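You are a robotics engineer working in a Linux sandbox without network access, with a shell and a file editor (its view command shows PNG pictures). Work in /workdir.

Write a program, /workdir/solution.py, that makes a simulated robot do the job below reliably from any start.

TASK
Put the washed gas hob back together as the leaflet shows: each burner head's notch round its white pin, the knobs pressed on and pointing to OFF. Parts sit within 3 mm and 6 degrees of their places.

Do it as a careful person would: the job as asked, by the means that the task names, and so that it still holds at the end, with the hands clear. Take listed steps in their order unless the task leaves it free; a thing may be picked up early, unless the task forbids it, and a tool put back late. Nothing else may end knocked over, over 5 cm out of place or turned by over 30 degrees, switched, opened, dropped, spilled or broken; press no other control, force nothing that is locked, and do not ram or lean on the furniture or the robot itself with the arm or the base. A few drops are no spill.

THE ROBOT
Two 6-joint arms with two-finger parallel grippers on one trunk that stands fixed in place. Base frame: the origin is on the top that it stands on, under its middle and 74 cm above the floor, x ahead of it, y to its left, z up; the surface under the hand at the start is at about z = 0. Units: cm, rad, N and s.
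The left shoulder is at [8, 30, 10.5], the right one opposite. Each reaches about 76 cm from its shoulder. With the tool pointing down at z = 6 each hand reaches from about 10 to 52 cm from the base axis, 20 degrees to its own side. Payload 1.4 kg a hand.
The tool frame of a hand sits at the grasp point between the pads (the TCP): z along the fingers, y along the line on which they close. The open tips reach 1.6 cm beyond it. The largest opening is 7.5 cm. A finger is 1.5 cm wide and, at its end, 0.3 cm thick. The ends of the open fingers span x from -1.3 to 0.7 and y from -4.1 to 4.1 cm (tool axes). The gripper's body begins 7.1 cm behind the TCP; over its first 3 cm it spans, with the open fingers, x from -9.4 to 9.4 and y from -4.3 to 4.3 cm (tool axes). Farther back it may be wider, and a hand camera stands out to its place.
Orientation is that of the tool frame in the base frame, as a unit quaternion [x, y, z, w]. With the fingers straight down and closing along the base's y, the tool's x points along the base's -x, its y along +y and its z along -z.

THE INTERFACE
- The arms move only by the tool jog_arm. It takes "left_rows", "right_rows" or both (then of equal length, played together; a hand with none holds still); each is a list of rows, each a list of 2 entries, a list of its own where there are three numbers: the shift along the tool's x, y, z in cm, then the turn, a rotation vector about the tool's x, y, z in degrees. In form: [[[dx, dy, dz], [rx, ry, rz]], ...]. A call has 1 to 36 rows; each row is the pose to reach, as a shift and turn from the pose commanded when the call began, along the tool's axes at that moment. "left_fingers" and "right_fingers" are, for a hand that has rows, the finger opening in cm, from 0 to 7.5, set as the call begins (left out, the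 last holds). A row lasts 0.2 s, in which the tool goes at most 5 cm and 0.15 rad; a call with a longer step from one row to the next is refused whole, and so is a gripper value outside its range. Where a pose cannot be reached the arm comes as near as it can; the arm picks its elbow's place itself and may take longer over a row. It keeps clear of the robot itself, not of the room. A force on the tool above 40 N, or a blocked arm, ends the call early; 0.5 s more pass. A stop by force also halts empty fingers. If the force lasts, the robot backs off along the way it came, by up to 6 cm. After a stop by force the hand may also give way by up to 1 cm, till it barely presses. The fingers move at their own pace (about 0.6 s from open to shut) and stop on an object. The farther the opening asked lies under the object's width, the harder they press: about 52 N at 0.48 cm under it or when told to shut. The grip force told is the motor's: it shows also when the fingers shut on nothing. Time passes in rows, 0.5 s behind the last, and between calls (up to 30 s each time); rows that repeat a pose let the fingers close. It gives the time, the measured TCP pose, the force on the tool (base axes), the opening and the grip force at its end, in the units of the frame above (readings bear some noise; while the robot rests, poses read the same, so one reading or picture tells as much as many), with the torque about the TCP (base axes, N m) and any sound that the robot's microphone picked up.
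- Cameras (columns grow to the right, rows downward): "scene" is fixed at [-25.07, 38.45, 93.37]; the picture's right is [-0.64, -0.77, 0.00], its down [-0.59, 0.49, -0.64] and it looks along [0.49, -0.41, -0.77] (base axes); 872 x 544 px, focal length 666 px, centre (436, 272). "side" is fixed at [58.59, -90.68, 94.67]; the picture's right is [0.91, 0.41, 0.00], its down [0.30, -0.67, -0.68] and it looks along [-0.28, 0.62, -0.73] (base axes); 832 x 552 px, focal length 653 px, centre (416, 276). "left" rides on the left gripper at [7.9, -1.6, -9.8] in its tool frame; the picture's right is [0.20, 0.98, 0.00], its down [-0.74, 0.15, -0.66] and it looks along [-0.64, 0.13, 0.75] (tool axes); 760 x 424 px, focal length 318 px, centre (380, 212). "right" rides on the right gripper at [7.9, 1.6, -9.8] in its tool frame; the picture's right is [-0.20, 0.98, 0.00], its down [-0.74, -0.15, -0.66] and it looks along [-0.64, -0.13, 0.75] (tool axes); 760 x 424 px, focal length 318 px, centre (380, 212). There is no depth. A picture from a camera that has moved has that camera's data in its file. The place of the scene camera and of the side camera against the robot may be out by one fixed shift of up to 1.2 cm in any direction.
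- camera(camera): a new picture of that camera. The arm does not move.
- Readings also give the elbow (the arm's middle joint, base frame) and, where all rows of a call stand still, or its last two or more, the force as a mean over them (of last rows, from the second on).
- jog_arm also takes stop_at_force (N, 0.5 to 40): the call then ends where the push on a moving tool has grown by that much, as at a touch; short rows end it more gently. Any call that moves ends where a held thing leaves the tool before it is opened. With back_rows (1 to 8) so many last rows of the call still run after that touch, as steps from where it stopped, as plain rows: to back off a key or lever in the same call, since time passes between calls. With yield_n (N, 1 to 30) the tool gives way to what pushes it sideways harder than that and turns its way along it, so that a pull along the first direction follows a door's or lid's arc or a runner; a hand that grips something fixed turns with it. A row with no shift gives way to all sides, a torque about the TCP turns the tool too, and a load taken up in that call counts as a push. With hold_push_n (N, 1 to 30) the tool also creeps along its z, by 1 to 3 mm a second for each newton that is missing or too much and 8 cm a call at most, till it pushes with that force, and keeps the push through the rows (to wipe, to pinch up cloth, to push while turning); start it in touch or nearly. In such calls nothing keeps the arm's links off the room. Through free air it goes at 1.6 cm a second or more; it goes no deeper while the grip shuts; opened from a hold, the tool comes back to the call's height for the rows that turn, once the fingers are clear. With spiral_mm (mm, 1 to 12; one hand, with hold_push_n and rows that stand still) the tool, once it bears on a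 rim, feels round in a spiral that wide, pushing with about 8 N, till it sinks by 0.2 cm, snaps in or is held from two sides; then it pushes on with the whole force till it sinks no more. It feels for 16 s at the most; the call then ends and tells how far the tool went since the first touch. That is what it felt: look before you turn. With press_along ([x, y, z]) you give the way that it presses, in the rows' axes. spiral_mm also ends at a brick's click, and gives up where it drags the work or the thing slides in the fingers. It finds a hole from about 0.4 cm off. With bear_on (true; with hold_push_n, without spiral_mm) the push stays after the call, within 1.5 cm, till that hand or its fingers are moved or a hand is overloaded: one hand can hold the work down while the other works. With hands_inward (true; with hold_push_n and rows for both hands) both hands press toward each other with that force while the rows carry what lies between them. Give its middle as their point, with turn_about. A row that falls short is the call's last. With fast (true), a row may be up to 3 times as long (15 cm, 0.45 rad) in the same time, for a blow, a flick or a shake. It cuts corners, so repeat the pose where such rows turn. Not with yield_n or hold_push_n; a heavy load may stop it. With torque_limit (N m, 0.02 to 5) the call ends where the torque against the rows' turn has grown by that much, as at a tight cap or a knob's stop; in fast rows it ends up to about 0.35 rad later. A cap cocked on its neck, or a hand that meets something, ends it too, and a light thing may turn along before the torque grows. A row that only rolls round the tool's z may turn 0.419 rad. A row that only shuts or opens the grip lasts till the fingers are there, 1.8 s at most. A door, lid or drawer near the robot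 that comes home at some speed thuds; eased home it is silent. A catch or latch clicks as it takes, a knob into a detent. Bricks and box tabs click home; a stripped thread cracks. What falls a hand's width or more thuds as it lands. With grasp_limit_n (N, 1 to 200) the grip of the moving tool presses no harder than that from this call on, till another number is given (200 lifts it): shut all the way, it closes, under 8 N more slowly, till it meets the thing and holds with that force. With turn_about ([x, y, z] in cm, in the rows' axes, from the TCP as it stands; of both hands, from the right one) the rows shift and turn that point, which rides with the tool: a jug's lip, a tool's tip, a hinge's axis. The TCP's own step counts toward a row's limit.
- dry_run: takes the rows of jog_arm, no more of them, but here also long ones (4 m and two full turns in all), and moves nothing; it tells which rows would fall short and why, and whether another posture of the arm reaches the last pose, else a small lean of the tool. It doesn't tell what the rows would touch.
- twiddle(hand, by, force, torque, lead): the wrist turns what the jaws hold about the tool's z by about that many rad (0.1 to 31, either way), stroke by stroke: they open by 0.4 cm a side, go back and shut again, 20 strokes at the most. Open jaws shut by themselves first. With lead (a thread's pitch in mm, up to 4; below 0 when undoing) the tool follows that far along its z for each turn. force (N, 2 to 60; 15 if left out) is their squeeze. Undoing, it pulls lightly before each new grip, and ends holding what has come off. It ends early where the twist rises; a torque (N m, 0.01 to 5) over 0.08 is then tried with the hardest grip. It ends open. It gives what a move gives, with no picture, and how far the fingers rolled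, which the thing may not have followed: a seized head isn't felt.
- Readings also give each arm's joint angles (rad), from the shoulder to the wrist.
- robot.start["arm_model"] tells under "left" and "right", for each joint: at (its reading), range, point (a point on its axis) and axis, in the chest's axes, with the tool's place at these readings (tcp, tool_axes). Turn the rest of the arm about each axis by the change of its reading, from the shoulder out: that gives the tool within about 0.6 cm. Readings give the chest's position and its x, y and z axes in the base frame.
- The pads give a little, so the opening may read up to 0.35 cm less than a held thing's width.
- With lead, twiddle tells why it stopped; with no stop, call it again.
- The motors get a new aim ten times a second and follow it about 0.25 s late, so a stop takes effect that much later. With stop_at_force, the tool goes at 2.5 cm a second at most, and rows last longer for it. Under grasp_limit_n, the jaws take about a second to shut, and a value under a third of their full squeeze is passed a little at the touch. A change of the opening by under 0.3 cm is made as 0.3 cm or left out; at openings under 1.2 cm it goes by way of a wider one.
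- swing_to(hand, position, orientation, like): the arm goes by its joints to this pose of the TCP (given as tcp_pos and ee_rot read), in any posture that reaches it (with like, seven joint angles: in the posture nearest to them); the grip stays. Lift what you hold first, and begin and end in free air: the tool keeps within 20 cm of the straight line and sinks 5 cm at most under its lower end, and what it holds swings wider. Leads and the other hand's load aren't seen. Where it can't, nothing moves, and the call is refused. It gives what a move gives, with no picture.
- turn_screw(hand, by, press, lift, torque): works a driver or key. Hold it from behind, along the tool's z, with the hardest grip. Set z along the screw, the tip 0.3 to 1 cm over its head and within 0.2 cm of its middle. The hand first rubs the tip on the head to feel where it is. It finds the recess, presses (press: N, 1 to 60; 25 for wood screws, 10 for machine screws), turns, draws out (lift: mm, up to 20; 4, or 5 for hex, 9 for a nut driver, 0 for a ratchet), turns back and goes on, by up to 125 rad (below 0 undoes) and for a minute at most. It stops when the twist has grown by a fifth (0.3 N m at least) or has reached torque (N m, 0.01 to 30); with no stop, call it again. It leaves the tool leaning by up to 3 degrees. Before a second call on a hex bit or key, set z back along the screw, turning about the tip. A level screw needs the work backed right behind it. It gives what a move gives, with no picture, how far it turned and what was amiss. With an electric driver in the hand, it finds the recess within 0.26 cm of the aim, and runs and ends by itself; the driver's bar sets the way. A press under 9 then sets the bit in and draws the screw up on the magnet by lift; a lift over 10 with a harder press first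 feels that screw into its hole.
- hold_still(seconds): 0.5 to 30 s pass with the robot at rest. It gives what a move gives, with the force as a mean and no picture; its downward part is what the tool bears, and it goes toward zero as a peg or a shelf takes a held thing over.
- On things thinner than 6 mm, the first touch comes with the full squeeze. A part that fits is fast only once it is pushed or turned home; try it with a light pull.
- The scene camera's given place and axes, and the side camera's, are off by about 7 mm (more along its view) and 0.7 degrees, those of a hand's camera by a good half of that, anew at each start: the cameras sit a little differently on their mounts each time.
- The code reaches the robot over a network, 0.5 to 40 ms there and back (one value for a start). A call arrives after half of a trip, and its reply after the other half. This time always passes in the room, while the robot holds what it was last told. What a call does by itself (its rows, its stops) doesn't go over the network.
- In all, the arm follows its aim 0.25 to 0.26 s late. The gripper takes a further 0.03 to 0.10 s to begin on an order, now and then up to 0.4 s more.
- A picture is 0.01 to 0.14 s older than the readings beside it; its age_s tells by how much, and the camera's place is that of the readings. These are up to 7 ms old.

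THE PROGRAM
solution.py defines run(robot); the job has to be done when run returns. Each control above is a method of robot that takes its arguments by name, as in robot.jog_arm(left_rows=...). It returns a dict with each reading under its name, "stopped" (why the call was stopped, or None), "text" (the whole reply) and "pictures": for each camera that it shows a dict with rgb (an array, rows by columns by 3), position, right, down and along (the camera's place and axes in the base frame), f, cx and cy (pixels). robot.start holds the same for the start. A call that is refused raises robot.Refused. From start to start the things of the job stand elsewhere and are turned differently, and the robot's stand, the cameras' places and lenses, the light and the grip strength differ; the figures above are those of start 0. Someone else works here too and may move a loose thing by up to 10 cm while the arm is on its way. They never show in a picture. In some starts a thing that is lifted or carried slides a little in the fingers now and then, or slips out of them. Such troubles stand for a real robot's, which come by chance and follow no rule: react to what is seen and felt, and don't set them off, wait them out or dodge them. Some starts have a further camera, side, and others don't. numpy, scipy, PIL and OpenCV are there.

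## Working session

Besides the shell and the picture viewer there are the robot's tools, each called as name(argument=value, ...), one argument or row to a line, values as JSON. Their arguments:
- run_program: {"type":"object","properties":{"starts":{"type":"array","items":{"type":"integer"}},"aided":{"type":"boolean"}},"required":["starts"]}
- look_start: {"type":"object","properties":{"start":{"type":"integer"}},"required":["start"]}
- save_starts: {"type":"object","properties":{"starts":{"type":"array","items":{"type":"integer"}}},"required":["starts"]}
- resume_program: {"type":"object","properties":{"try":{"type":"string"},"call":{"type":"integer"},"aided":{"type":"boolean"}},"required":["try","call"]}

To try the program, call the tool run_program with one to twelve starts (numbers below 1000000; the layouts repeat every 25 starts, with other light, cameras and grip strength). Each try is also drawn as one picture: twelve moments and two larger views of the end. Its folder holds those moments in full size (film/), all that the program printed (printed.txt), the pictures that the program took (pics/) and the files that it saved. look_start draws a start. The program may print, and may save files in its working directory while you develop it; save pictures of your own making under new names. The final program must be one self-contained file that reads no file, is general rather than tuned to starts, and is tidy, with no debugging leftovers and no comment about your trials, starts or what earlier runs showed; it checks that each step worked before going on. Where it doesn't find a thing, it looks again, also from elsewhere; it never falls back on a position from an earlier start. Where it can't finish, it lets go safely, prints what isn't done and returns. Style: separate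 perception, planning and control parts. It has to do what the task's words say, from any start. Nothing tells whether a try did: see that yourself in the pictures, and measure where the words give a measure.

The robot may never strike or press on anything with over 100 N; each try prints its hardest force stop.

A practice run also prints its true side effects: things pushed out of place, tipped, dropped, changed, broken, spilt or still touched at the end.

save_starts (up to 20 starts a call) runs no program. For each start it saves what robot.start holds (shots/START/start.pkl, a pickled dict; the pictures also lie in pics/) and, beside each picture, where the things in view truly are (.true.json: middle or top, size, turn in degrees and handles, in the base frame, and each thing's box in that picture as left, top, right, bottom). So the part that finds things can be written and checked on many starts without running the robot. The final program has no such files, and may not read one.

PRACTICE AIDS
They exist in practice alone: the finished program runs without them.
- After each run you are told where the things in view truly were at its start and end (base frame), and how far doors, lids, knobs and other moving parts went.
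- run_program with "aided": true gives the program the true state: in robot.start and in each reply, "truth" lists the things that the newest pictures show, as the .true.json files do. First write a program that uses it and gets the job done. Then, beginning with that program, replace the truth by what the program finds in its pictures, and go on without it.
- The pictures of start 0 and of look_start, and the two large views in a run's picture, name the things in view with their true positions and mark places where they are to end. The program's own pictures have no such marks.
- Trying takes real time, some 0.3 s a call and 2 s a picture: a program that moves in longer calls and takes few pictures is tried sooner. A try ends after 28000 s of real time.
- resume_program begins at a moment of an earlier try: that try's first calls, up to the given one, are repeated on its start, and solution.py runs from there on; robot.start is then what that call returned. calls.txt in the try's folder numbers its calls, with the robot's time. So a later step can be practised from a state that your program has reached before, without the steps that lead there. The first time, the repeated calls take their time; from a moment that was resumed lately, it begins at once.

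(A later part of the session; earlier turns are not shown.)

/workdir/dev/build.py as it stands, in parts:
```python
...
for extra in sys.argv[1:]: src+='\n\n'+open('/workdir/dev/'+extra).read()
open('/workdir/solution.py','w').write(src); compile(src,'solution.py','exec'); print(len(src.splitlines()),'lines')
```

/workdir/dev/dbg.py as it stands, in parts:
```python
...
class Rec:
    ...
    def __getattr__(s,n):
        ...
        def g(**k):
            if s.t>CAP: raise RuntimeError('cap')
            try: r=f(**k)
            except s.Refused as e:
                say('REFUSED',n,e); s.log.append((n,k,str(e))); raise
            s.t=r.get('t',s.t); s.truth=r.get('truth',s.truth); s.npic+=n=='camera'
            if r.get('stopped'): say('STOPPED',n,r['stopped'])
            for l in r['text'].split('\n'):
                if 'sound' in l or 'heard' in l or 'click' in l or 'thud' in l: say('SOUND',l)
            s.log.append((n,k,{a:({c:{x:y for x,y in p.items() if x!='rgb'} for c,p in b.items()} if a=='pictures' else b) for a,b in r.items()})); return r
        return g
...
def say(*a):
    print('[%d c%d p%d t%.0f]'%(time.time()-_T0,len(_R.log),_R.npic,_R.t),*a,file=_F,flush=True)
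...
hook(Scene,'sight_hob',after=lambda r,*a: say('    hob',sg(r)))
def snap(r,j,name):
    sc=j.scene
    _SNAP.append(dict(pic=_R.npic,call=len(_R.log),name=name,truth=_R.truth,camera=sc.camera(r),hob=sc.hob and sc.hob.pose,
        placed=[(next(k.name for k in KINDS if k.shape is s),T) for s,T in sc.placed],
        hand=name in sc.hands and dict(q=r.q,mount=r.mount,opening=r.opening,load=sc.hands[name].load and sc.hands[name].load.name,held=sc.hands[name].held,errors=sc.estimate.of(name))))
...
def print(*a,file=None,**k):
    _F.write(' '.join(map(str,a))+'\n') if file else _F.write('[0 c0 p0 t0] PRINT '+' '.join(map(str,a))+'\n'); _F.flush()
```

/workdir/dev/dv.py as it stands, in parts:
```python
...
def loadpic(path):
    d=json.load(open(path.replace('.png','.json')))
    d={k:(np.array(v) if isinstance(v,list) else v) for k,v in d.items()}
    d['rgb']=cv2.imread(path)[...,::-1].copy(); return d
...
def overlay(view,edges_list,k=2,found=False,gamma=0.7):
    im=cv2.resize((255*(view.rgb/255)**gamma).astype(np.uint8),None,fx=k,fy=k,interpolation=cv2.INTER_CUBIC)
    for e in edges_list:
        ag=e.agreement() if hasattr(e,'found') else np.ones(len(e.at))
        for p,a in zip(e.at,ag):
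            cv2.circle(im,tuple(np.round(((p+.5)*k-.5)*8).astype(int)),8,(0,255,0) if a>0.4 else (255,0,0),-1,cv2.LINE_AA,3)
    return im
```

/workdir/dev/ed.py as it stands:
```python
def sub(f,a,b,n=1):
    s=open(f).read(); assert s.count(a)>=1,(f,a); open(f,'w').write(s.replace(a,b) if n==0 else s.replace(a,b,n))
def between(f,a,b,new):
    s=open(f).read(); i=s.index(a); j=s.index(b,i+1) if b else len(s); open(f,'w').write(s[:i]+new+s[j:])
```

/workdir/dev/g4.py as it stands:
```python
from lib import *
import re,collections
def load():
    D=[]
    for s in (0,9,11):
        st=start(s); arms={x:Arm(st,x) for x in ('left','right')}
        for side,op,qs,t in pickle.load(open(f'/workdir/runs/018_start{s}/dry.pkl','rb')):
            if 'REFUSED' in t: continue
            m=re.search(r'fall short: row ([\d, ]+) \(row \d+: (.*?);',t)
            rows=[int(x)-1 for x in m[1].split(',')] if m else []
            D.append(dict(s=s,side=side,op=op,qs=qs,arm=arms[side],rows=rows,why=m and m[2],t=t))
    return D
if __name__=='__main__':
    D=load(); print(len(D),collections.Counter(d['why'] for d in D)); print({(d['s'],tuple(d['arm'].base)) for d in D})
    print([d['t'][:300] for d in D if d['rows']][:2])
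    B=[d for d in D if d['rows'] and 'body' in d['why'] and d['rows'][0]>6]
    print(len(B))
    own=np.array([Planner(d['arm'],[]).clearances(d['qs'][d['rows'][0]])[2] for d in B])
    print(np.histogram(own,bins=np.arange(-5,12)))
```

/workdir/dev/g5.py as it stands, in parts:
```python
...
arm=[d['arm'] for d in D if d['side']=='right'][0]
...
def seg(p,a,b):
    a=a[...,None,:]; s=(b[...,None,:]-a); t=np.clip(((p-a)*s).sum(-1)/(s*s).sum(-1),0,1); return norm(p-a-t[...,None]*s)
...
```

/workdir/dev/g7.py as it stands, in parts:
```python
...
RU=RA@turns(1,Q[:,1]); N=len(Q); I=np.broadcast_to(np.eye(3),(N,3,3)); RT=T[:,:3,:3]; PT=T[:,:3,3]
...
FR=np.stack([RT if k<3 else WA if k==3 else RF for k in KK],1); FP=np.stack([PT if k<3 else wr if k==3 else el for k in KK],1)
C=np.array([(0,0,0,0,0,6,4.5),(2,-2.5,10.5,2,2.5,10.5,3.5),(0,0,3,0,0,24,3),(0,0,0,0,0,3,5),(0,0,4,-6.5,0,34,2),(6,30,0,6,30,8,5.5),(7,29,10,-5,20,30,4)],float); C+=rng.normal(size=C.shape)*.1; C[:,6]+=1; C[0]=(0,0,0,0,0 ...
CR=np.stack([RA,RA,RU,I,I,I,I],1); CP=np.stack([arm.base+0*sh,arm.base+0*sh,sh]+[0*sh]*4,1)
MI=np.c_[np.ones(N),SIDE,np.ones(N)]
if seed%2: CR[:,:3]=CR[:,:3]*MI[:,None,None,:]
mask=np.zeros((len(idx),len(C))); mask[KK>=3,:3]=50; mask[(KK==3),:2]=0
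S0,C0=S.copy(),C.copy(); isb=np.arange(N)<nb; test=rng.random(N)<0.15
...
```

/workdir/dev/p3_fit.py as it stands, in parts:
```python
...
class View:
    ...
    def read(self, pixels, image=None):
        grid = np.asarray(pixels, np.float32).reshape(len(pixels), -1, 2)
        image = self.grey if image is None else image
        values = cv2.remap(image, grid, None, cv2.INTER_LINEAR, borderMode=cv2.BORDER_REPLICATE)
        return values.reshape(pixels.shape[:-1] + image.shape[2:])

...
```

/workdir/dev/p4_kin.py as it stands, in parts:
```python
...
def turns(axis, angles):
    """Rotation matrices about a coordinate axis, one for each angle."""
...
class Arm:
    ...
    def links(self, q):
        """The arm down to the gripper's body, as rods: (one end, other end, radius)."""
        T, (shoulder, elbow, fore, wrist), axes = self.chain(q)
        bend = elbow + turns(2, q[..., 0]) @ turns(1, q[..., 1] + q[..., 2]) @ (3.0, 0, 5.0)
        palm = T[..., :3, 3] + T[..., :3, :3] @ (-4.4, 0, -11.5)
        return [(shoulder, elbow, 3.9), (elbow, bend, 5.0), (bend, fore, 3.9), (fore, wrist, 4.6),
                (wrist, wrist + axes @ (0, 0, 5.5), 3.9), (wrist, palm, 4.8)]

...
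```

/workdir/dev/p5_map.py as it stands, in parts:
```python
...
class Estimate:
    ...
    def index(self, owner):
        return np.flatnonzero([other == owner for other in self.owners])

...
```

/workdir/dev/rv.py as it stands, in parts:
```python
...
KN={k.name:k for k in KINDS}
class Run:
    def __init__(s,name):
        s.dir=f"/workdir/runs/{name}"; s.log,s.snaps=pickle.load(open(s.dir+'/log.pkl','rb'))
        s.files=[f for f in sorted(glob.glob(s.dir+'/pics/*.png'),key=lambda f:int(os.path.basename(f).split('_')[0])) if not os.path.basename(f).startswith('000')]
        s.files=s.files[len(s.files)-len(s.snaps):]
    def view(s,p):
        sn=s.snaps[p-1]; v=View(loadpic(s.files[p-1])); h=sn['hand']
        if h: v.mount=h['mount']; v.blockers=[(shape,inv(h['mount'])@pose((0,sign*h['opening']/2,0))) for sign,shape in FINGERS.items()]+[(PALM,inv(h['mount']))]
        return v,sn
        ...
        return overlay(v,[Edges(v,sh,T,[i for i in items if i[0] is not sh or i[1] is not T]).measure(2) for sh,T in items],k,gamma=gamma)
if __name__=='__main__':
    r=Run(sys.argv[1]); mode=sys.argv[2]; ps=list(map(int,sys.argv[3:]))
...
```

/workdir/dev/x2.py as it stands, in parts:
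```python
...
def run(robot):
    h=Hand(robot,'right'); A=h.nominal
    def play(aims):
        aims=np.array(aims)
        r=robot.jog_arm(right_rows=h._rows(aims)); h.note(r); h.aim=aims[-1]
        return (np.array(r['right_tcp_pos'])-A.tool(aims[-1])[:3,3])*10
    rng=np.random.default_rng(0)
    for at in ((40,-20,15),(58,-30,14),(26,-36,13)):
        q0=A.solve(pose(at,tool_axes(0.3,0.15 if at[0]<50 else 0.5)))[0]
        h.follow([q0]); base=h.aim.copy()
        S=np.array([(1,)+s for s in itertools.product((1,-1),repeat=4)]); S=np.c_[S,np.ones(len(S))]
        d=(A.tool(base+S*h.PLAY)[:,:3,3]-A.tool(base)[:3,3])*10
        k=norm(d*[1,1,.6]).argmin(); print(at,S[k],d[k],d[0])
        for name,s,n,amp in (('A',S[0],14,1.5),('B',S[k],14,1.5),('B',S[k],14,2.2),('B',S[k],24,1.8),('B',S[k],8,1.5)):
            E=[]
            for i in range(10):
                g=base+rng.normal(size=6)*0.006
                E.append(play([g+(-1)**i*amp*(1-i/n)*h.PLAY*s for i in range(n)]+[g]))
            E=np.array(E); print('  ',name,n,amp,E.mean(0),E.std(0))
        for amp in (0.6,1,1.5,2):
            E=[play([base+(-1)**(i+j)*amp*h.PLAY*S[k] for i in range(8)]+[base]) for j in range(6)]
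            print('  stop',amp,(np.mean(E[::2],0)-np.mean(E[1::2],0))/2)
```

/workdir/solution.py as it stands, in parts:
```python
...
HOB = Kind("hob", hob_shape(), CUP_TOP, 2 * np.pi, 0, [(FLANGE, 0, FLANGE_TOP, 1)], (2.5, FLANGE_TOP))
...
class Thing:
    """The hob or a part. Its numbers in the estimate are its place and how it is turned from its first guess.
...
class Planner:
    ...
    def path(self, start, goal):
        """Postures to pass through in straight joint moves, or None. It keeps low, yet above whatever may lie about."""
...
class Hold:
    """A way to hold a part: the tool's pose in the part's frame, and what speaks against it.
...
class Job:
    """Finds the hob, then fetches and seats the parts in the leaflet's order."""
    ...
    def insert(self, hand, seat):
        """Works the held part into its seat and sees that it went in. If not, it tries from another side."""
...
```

```bash
cd /workdir/dev; python3 - <<'E'
s=open('g7.py').read()
s=s.replace("(7,29,10,-5,20,30,4)]","(7,29,10,-5,20,30,2),(6,-36,0,6,-24,0,3),(6,24,0,6,36,0,3),(2,0,10.5,2,0,12,3)]")
s=s.replace("[RA,RA,RU,I,I,I,I]","[RA,RA,RU,I,I,I,I,I,I,RA]").replace("+[0*sh]*4,1)","+[0*sh]*6+[arm.base+0*sh],1)").replace("if seed%2: CR","if False: CR")
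s=s.replace("mask[KK>=3,:3]=50;","mask[KK>=3,:3]=50; mask[KK>=3,9]=50;").replace("IT=900","IT=1200")
open('g8.py','w').write(s)
E
export OMP_NUM_THREADS=1; (timeout 550 python3 g8.py 1 > /tmp/o1 &  timeout 550 python3 g8.py 2 > /tmp/o2; wait); cat /tmp/o1 /tmp/o2 | sed 's/np.float64//g'
```

```text
1 train 0.2718111003960834 test 0.40002172154703874 [-0.82 -0.48 -0.15 -0.    0.15  0.44  0.86] 0.0053705692803437165
[[-0.1, -0.2, 1.0, 1.7], [-0.4, 0.5, -3.3, 2.5], [-6.5, 0.2, -6.5, 3.8], [-0.1, 1.8, -6.1, 1.9], [-4.7, 6.3, -10.7, 0.5], [10.7, 0.0, -10.9, 0.0], [-1.1, 6.8, -11.7, 0.6], [-8.6, 3.4, -5.3, 1.3], [-8.4, 3.8, -12.1, 2.6], [8.5, 1.6, -11.3, 2.4], [-4.8, 0.3, -11.4, 5.7], [0.5, 0.2, 7.5, 3.4], [-7.3, 0.2, 0.1, 3.8], [10.1, -0.1, 6.2, 3.3], [17.2, 0.3, 5.7, 3.7]]
[[-0.0, -0.0, -0.0, -0.1, -0.0, 4.0, 4.9], [1.1, -1.9, 10.9, 2.9, 0.3, 10.0, 3.2], [0.7, -0.8, 3.4, -3.7, 0.5, 23.1, 3.3], [1.1, 0.1, 2.2, -1.1, -0.2, 7.1, 3.8], [2.0, -0.5, 4.7, -7.3, 0.2, 33.7, 0.7], [5.6, 30.2, -0.0, 6.7, 31.7, 8.9, 5.9], [6.0, 31.3, 11.1, -3.5, 18.9, 30.0, 2.7], [6.2, -37.1, 3.2, 6.2, -22.6, 3.2, 3.6], [6.0, 23.4, 2.1, 6.1, 36.2, -0.1, 4.8], [2.4, -0.0, 11.1, 1.3, 0.2, 11.9, 3.4]]
[155 124 112  99   7  48  13  18  12 199   8  46   0   0   1] [  0 130 124 160 114  15  42 130  41  86]
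own [((-0.04), (0.19)), ((-0.02), (0.19))]
mast [((-0.0), (0.34)), ((0.03), (0.32))]
other [((0.01), (0.33)), ((0.01), (0.32))]
2 train 0.2717328444365255 test 0.3575278577714216 [-0.88 -0.48 -0.14  0.02  0.17  0.43  0.61] 0.00966702470461869
[[0.2, -0.1, 1.2, 1.2], [-1.3, -0.8, -2.2, 3.0], [-7.2, 0.8, -6.5, 3.0], [-0.2, 1.3, -5.3, 2.0], [-4.9, 6.0, -10.4, 0.2], [10.6, 0.0, -10.4, 0.0], [-0.5, 7.0, -10.8, 0.0], [-8.7, 3.4, -5.5, 1.0], [-7.4, 1.7, -9.8, 3.2], [8.6, 1.7, -11.2, 2.0], [-5.0, 2.2, -13.9, 5.0], [0.6, 0.2, 7.6, 3.2], [-7.8, 0.2, 0.2, 3.7], [10.0, 0.2, 6.0, 3.7], [17.5, 0.4, 5.9, 3.7]]
[[0.0, 0.1, -0.0, -0.3, 0.5, 5.0, 6.3], [1.4, -2.1, 10.3, 3.2, 0.2, 9.4, 3.3], [0.7, -1.1, 3.2, -3.8, 0.3, 23.1, 3.4], [1.4, -0.1, 1.8, -1.0, -0.1, 7.0, 4.0], [1.7, -0.5, 4.7, -8.0, 0.1, 33.4, 1.3], [5.7, 30.2, -0.1, 6.5, 31.2, 9.4, 6.0], [5.8, 31.0, 10.6, -3.3, 18.8, 30.0, 2.6], [6.3, -37.2, 3.6, 6.3, -22.5, 3.7, 3.6], [5.8, 23.4, 2.8, 5.7, 35.9, -0.1, 4.8], [2.8, 0.2, 10.7, 1.1, 0.3, 12.5, 3.4]]
[139  95 108 154   0  87  13  15  15 158  12  45   0   0   1] [  9 116 120 154 120  18  40 127  40  98]
own [((0.02), (0.2)), ((0.02), (0.25))]
mast [((-0.03), (0.33)), ((-0.0), (0.3))]
other [((0.03), (0.32)), ((0.04), (0.27))]
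```

```bash
cd /workdir/dev; cat > g9.py <<'E'
import sys; sys.argv=sys.argv[:1]
from g5 import *
RU=RA@turns(1,Q[:,1]); N=len(Q)
fi=np.array([(0,-0.2,1.1,1.5),(-0.6,0.2,-2.8,2.6),(-6.8,0.5,-6.5,3.4),(-0.1,1.5,-5.7,2.0)])
pa=np.array([(-8.6,3.4,-5.4,1.2),(-8,3,-11,2.8),(8.5,1.6,-11.3,2.3),(-4.8,1,-11.4,5.2),(-4.4,0,-15,4)])
ob=np.array([7.3,3.4,3.6, 8,6, 2,10.7,4.2, 0.7,3.3,-3.8,23.1,3.3, 1,2,-1,7,3.9, 2,4.7,-7.5,33.5,1, 0.])
x0=np.r_[fi.ravel(),pa.ravel(),ob]
LP=np.stack([a+s*(b-a) for a,b,r in arm.links(Q)[2:] for s in (.5,1)],1); LR=np.array([r for a,b,r in arm.links(Q)[2:] for s in (.5,1)])
other=arm.base*(1,-1,1); V=lambda *a:np.array(a,float)
def table(x):
    f,p,o=x[:16].reshape(4,4),x[16:36].reshape(5,4),x[36:]; m=V(1,-1,1,1)
    F=np.repeat(f[None],N,0); F[:,:,1]+=O[:,None]/2
    S=np.concatenate([F,F*m,np.broadcast_to(np.r_[p,p*m],(N,10,4))],1); nt=S.shape[1]
    P=np.concatenate([T[:,None,:3,3]+S[...,:3]@np.swapaxes(T[:,:3,:3],1,2),LP],1); R=np.r_[S[0,:,3],LR+o[23]]
    out=[seg(P,b+V(0,-o[0],o[1]),b+V(0,o[0],o[1]))-o[2] for b in (arm.base,other)]
    out+=[seg(P,other,other+V(0,0,o[3]))-o[4],seg(P,V(o[13],0,o[14]),V(o[15],0,o[16]))-o[17],seg(P,V(o[18],0,o[19]),V(o[20],0,o[21]))-o[22]]
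    mine=[seg(P,arm.base+0*sh,arm.base+RA@V(o[5],0,o[6]))-o[7],seg(P,sh+RU@V(o[8],0,o[9]),sh+RU@V(o[10],0,o[11]))-o[12]]
    for c in mine: c[:,nt:]=50
    return np.stack(out+mine,-1)-R[:,None]
keep=np.r_[[w.endswith('body') for w in Bw],np.ones(N-nb,bool)]|(T[:,2,3]<6)
def res(x):
    c=table(x).min((1,2)); return np.r_[np.r_[c[:nb],np.minimum(c[nb:]+.3,0)]*keep,(x-x0)*0.15]
x=least_squares(res,x0,loss='soft_l1',f_scale=.4,max_nfev=30).x.round(1)
t=table(x); c=t.min((1,2)); k=keep[:nb]; print(c[:nb][k].std(),np.quantile(c[:nb][k],[.01,.05,.25,.5,.75,.95,.99]),(c[nb:]<-.5).mean())
print(x[:16].reshape(4,4).tolist(),x[16:36].reshape(5,4).tolist(),x[36:].tolist())
a,b=np.unravel_index(t[:nb].reshape(nb,-1).argmin(1),t.shape[1:]); print(np.bincount(a),np.bincount(b),[c[:nb][k&(b==i)].std().round(2) for i in range(7)])
E
time python3 g9.py | sed 's/np.float64//g'
```

```text
0.5857433934635538 [-1.71 -0.76 -0.24  0.02  0.26  0.95  1.7 ] 0.022556390977443608
[[-0.0, -0.2, 0.8, 1.2], [-1.2, -0.9, -2.5, 2.9], [-7.2, 0.7, -6.8, 2.9], [-0.3, 0.9, -5.6, 2.1]] [[-9.4, 3.7, -5.2, 0.2], [-7.0, 3.4, -10.6, 2.1], [9.1, 2.5, -11.1, 1.0], [-4.6, -0.0, -10.6, 5.6], [-4.4, -0.0, -15.0, 4.0]] [7.1, 3.3, 4.4, 9.4, 6.0, 3.7, 10.3, 3.1, 4.9, 3.1, -2.1, 23.7, 0.5, 1.6, 2.8, -1.0, 8.2, 3.8, 2.0, 4.7, -7.0, 33.7, 1.1, 0.2]
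[ 98  74  73  97  52  45  33  59  15   0 164  20   0   3   0  82   0   0   0   0   1   0   1  25] [138  44  34 184 110 217 115] [(0.37), (0.22), (0.72), (0.54), (0.6), (0.64), (0.72)]
real	0m39.840s
user	0m37.811s
sys	0m4.450s
```

```bash
cd /workdir/dev; python3 - <<'E'
s=open('g9.py').read()
i=s.index('fi=np'); j=s.index('LP=')
s=s[:i]+'''fi=np.array([[0.2,-0.1,1.2,1.2],[-1.3,-0.8,-2.2,3.0],[-7.2,0.8,-6.5,3.0],[-0.2,1.3,-5.3,2.0]])
pa=np.array([[-4.9,6.0,-10.4,0.2],[10.6,0.0,-10.4,0.0],[-8.7,3.4,-5.5,1.0],[-7.4,1.7,-9.8,3.2],[8.6,1.7,-11.2,2.0],[-5,1,-12,5]])
RD=np.array([[1.4,-2.1,10.3,3.2,0.2,9.4,3.3],[2.8,0.2,10.7,1.1,0.3,12.5,3.4],[0.7,-1.1,3.2,-3.8,0.3,23.1,3.4],[1.4,-0.1,1.8,-1.0,-0.1,7.0,4.0],[1.7,-0.5,4.7,-8.0,0.1,33.4,1.3]])
x0=np.r_[fi.ravel(),pa.ravel(),RD.ravel(),7.3,3.6,3.6,9.4,6,0]
'''+s[j:]
i=s.index('def table'); j=s.index('keep=')
s=s[:i]+'''def table(x):
    f,p,r,o=x[:16].reshape(4,4),x[16:40].reshape(6,4),x[40:75].reshape(5,7),x[75:]; m=V(1,-1,1,1)
    F=np.repeat(f[None],N,0); F[:,:,1]+=O[:,None]/2
    S=np.concatenate([F,F*m,np.broadcast_to(np.r_[p,p[:4]*m],(N,10,4))],1); nt=S.shape[1]
    P=np.concatenate([T[:,None,:3,3]+S[...,:3]@np.swapaxes(T[:,:3,:3],1,2),LP],1); R=np.r_[S[0,:,3],LR+o[5]]
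    out=[seg(P,b+V(0,-o[0],o[1]),b+V(0,o[0],o[1]))-o[2] for b in (arm.base,other)]
    out+=[seg(P,other,other+V(0,0,o[3]))-o[4]]+[seg(P,a[:3]*(1,0,1),a[3:6]*(1,0,1))-a[6] for a in r[3:]]
    mine=[seg(P,arm.base+RA@a[:3],arm.base+RA@a[3:6])-a[6] for a in r[:2]]+[seg(P,sh+RU@r[2,:3],sh+RU@r[2,3:6])-r[2,6]]
    for c in mine: c[:,nt:]=50
    return np.stack(out+mine,-1)-R[:,None]
'''+s[j:]
s=s.replace("x[16:36].reshape(5,4).tolist(),x[36:].tolist()","x[16:40].reshape(6,4).tolist(),x[40:75].reshape(5,7).tolist(),x[75:]").replace('range(7)','range(8)').replace('*0.15','*0.3')
open('g10.py','w').write(s)
E
python3 g10.py | sed 's/np.float64//g'
```

```text
0.36323480478491704 [-0.99 -0.54 -0.19 -0.03  0.14  0.45  0.81] 0.01288936627282492
[[0.1, -0.0, 1.0, 1.3], [-1.5, -0.9, -2.3, 3.0], [-7.3, 0.7, -6.8, 3.1], [-0.2, 1.3, -5.3, 2.0]] [[-4.7, 5.9, -10.4, 0.2], [10.5, 0.0, -10.3, -0.2], [-8.9, 3.4, -5.5, 0.9], [-7.3, 1.5, -9.6, 3.2], [8.5, 1.8, -11.3, 2.1], [-5.0, 1.0, -12.0, 5.0]] [[1.4, -2.0, 10.5, 3.2, 0.2, 9.4, 3.3], [2.6, 0.3, 10.7, 1.0, 0.3, 12.5, 3.6], [0.7, -0.8, 3.2, -4.1, 0.3, 23.0, 3.6], [1.5, -0.1, 1.9, -1.1, -0.1, 7.4, 3.9], [1.4, -0.5, 4.6, -8.1, 0.1, 33.4, 1.6]] [7.2 3.6 4.  9.6 5.7 0.5]
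[108  50  73  97  61  27  33  76   2  66  14   4 193   1   1   0   2   4   1   0   0   2   1  25   1] [137  50  30 165 127 105 102 126] [(0.33), (0.48), (0.36), (0.46), (0.48), (0.27), (0.21), (0.18)]
```

```bash
cd /workdir/dev; cat > snap.py <<'E'
def state(j):
    sc=j.scene; things=([sc.hob] if sc.hob else [])+sc.loose
    own=[o if isinstance(o,str) else next((i for i,t in enumerate(things) if t is o),-1) for o in sc.estimate.owners]
    return dict(mean=sc.estimate.mean.copy(),cov=sc.estimate.covariance.astype(np.float64),owners=own,
        things=[{**{k:v for k,v in vars(t).items() if k not in('estimate','kind','shape')},'kind':t.kind.name} for t in things],
        hands={s:dict(q=h.q,mount=h.mount,opening=h.opening,load=h.load and h.load.name,held=h.held,posture=h.posture,aim=h.aim,bias=h.bias.copy(),hold=h.hold and dict(vars(h.hold))) for s,h in sc.hands.items()},
        open=[s.name for s in j.open_seats],busy=j.busy and j.busy.side)
E
python3 - <<'E'
import sys; sys.path.insert(0,'.')
from ed import *
sub('dbg.py','def snap(r,j,name):',open('snap.py').read()+'def snap(r,j,name):')
sub('dbg.py','_SNAP.append(dict(pic=','_SNAP.append(dict(state=state(j),pic=')
sub('dbg.py',"            if r.get('stopped')","            if n=='jog_arm' and 'out of reach' in r['text']: say('SHORT',r['text'].split('can: ')[1].split('\\n')[0])\n            if r.get('stopped')")
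E
cat > replay.py <<'E'
import sys,os,glob,pickle,shutil
from dv import loadpic
name=sys.argv[1]; d=f'/workdir/runs/{name}'; log,snaps=pickle.load(open(d+'/log.pkl','rb'))
files=[f for f in sorted(glob.glob(d+'/pics/*.png'),key=lambda f:int(os.path.basename(f).split('_')[0])) if not os.path.basename(f).startswith('000')][-len(snaps):]
class Fake:
    class Refused(Exception): pass
    start=pickle.load(open(f'/workdir/shots/{name.split("start")[1]}/start.pkl','rb')); i=0; p=0
    def __getattr__(s,n):
        def f(**k):
            m,_,rep=log[s.i]; s.i+=1; assert m==n,(s.i,m,n)
            if n=='camera':
                rep=dict(rep); rep['pictures']={c:dict(v,rgb=loadpic(files[s.p])['rgb']) for c,v in rep['pictures'].items()}; s.p+=1
            return rep
        return f
src=open(d+'/solution.py').read().replace('def snap(r,j,name):',open('snap.py').read()+'def snap(r,j,name):').replace('_SNAP.append(dict(pic=','_SNAP.append(dict(state=state(j),pic=')
os.makedirs('/tmp/rp'+name,exist_ok=True); os.chdir('/tmp/rp'+name); G={'__name__':'x'}; exec(src,G); G['run'](Fake())
l2,s2=pickle.load(open('log.pkl','rb')); print(name,len(snaps),len(s2)); pickle.dump(s2,open(d+'/snaps.pkl','wb'))
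E
cat >> rv.py <<'E'
class _Robot:
    class Refused(Exception): pass
def restore(name,p):
    """The job as it was when picture p had just been taken, and that view."""
    r=Run(name); snaps=pickle.load(open(r.dir+'/snaps.pkl','rb')) if os.path.exists(r.dir+'/snaps.pkl') else r.snaps
    sn=snaps[p-1]; S=sn['state']; rob=_Robot(); rob.start=start(int(name.split('start')[1])%25); j=Job(rob); sc=j.scene; things=[]
    for t in S['things']:
        T=Thing(sc.estimate,KN.get(t['kind'],HOB)); vars(T).update({k:v for k,v in t.items() if k!='kind'}); things.append(T)
    sc.hob,sc.loose=things[0],things[1:]; sc.estimate.mean=S['mean'].copy(); sc.estimate.covariance=S['cov'].copy()
    sc.estimate.owners=[o if isinstance(o,str) else things[o] if o>=0 else None for o in S['owners']]
    sc.placed=[(KN[n].shape,T) for n,T in sn['placed']]
    for s,h in S['hands'].items():
        H=sc.hands[s]; vars(H).update(h); H.load=KN.get(h['load'])
        if h['hold']: H.hold=Hold.__new__(Hold); vars(H.hold).update(h['hold'])
    j.open_seats=[s for s in j.open_seats if s.name in S['open']]; j.busy=sc.hands.get(S['busy']); j.truth=sn['truth']
    return j,sc.view(sn['name'],loadpic(r.files[p-1]))
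def show(v,*sightings,k=1,flip=True):
    im=overlay(v,[e for s in sightings for e in s.fit.edges],k,gamma=.7); return im[::-1,::-1] if flip else im
E
export OMP_NUM_THREADS=1; (for s in 3 4 5 6 1; do python3 replay.py 017_start$s; done > /tmp/r1 2>&1 &) ; (for s in 8 7 11 ; do python3 replay.py 017_start$s; done > /tmp/r2 2>&1 &) ; for s in 4 7; do grep -B7 "STOPPED" ../runs/017_start$s/trace.txt | cut -c1-170; done
```

```text
[320 c124 p44 t228] === serve the large burner cap
[321 c124 p44 t228] engage left [0.05 0.41 0.01 2.66 0.16 1.22] [ 0.73  0.89 -0.41]
[325 c127 p45 t232]   watch large burner cap sc 0.80 n 85 sur 0.4 (20.45 6.76 0.01 | -0.1 0.1 -0.1) in tool (2.11 -2.01 9.23 | -
[327 c127 p45 t232] pick left cost 0.7 lean 10 at [0.02 0.   1.99] open 7.5
[327 c127 p45 t232] engage left [0.05 0.41 0.01 2.66 0.17 1.22] [ 0.73  0.89 -0.41]
[329 c130 p46 t234]   watch large burner cap sc 0.80 n 85 sur 1.2 (20.41 6.71 0.04 | -0.2 0.3 -0.1) in tool (1.31 -0.30 6.25 | -
[335 c132 p47 t241]   watch large burner cap sc 0.77 n 85 sur 1.6 (20.56 6.82 0.03 | -0.3 0.3 0.0) in tool (0.40 0.17 1.91 | -8
[337 c133 p47 t244] STOPPED jog_arm stopped in row 5 (left hand): the held thing left the tool; the commanded pose is now the measured one
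--
[344 c140 p49 t249] comb left sca(2,73)0.75 psu(47,-10)0.81 kkn(16,27)0.81 psu(32,87)0.74 kkn(16,76)0.74 lca(19,6)0.76
[344 c140 p49 t249] engage left [0.04 0.4  0.02 2.66 0.22 1.22] [ 0.73  0.92 -0.41]
[346 c143 p50 t252]   watch large burner cap sc 0.81 n 87 sur 1.0 (18.68 6.17 0.07 | -0.2 0.2 0.0) in tool (-1.59 -0.19 9.79 | 
[346 c143 p50 t252] pick left cost 1.4 lean 10 at [0.12 0.   1.96] open 7.5
[346 c143 p50 t252] engage left [0.03 0.4  0.03 2.66 0.24 1.22] [ 0.72  0.93 -0.41]
[349 c146 p51 t255]   watch large burner cap sc 0.73 n 83 sur 1.1 (18.75 6.38 0.04 | 0.1 0.1 0.0) in tool (-1.09 0.36 5.85 | 3
[353 c148 p52 t262]   watch large burner cap sc 0.72 n 82 sur 1.1 (18.67 6.29 0.07 | -0.1 0.2 0.0) in tool (-0.23 -0.15 1.84 | 
[355 c149 p52 t265] STOPPED jog_arm stopped in row 5 (left hand): the held thing left the tool; the commanded pose is now the measured one
[692 c277 p96 t564] === serve the large burner's pan support
[694 c279 p96 t569] engage left [ 0.59  0.44  0.02  0.46 -2.28  1.62] [-0.76 -0.02 -0.03]
[701 c282 p97 t572]   watch pan support sc 0.82 n 184 sur 3.1 (31.67 21.39 -0.21 | 1.1 0.1 131.4) in tool (-0.67 -0.35 9.85 | 
[702 c282 p97 t572] pick left cost 6.0 lean 35 at [ 5.58 -0.    6.32] open 2.8
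[702 c282 p97 t572] engage left [ 0.61  0.54 -0.18  0.41 -2.3   1.63] [-0.81  0.03 -0.05]
[704 c285 p98 t577]   watch pan support sc 0.87 n 202 sur 3.2 (31.76 21.51 -0.22 | 1.3 0.1 131.8) in tool (1.64 -0.02 11.78 | 
[708 c287 p99 t584]   watch pan support sc 0.85 n 189 sur 2.5 (31.75 21.50 -0.17 | 1.3 0.1 131.8) in tool (-1.01 0.02 8.26 | 1
[709 c288 p99 t586] STOPPED jog_arm stopped in row 5 (left hand): the held thing left the tool; the commanded pose is now the measured one
```

```bash
cd /workdir; ls; ls dev; wc -l dev/p*_*.py; cat /tmp/r1 /tmp/r2 | tail -20; ps aux | grep replay | head
```

```text
dev
pics
runs
shots
solution.py
start0
tl.py
an1.py
an2.py
an3.py
an4.py
bak
build.py
bundle.py
c1.py
c1b.py
c2.py
d1.py
d2.py
d3.py
dbg.py
dims.pkl
dims2.pkl
dims2a.pkl
dv.py
e1.py
ed.py
ex1.py
ex2.py
ex3.py
ex4.py
f1.py
finger.pkl
g1.py
g10.py
g2.py
g3.py
g4.py
g5.py
g6.py
g7.py
g8.py
g9.py
gf.py
gm.py
h1.py
h2.py
hobs.pkl
k1.py
k2.py
k3.py
k4.py
k5.py
k6.py
k7.py
kin.py
lib.py
m1.py
m2.py
mont.py
only.py
ov.py
p1_geom.py
p2_models.py
p3_fit.py
p4_kin.py
p5_map.py
p6_scene.py
p7_plan.py
p8_control.py
p9_job.py
replay.py
rv.py
sc.pkl
sc.py
sc2.py
sm
snap.py
t1.py
tl2.py
tr
v1.py
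w1.py
x1.py
x2.py
x3.py
   227 dev/p1_geom.py
   175 dev/p2_models.py
   211 dev/p3_fit.py
   120 dev/p4_kin.py
   260 dev/p5_map.py
   189 dev/p6_scene.py
   375 dev/p7_plan.py
   159 dev/p8_control.py
   376 dev/p9_job.py
  2092 total
agent     4810  0.0  0.0   4320  2660 ?        S    20:00   0:00 grep replay
```

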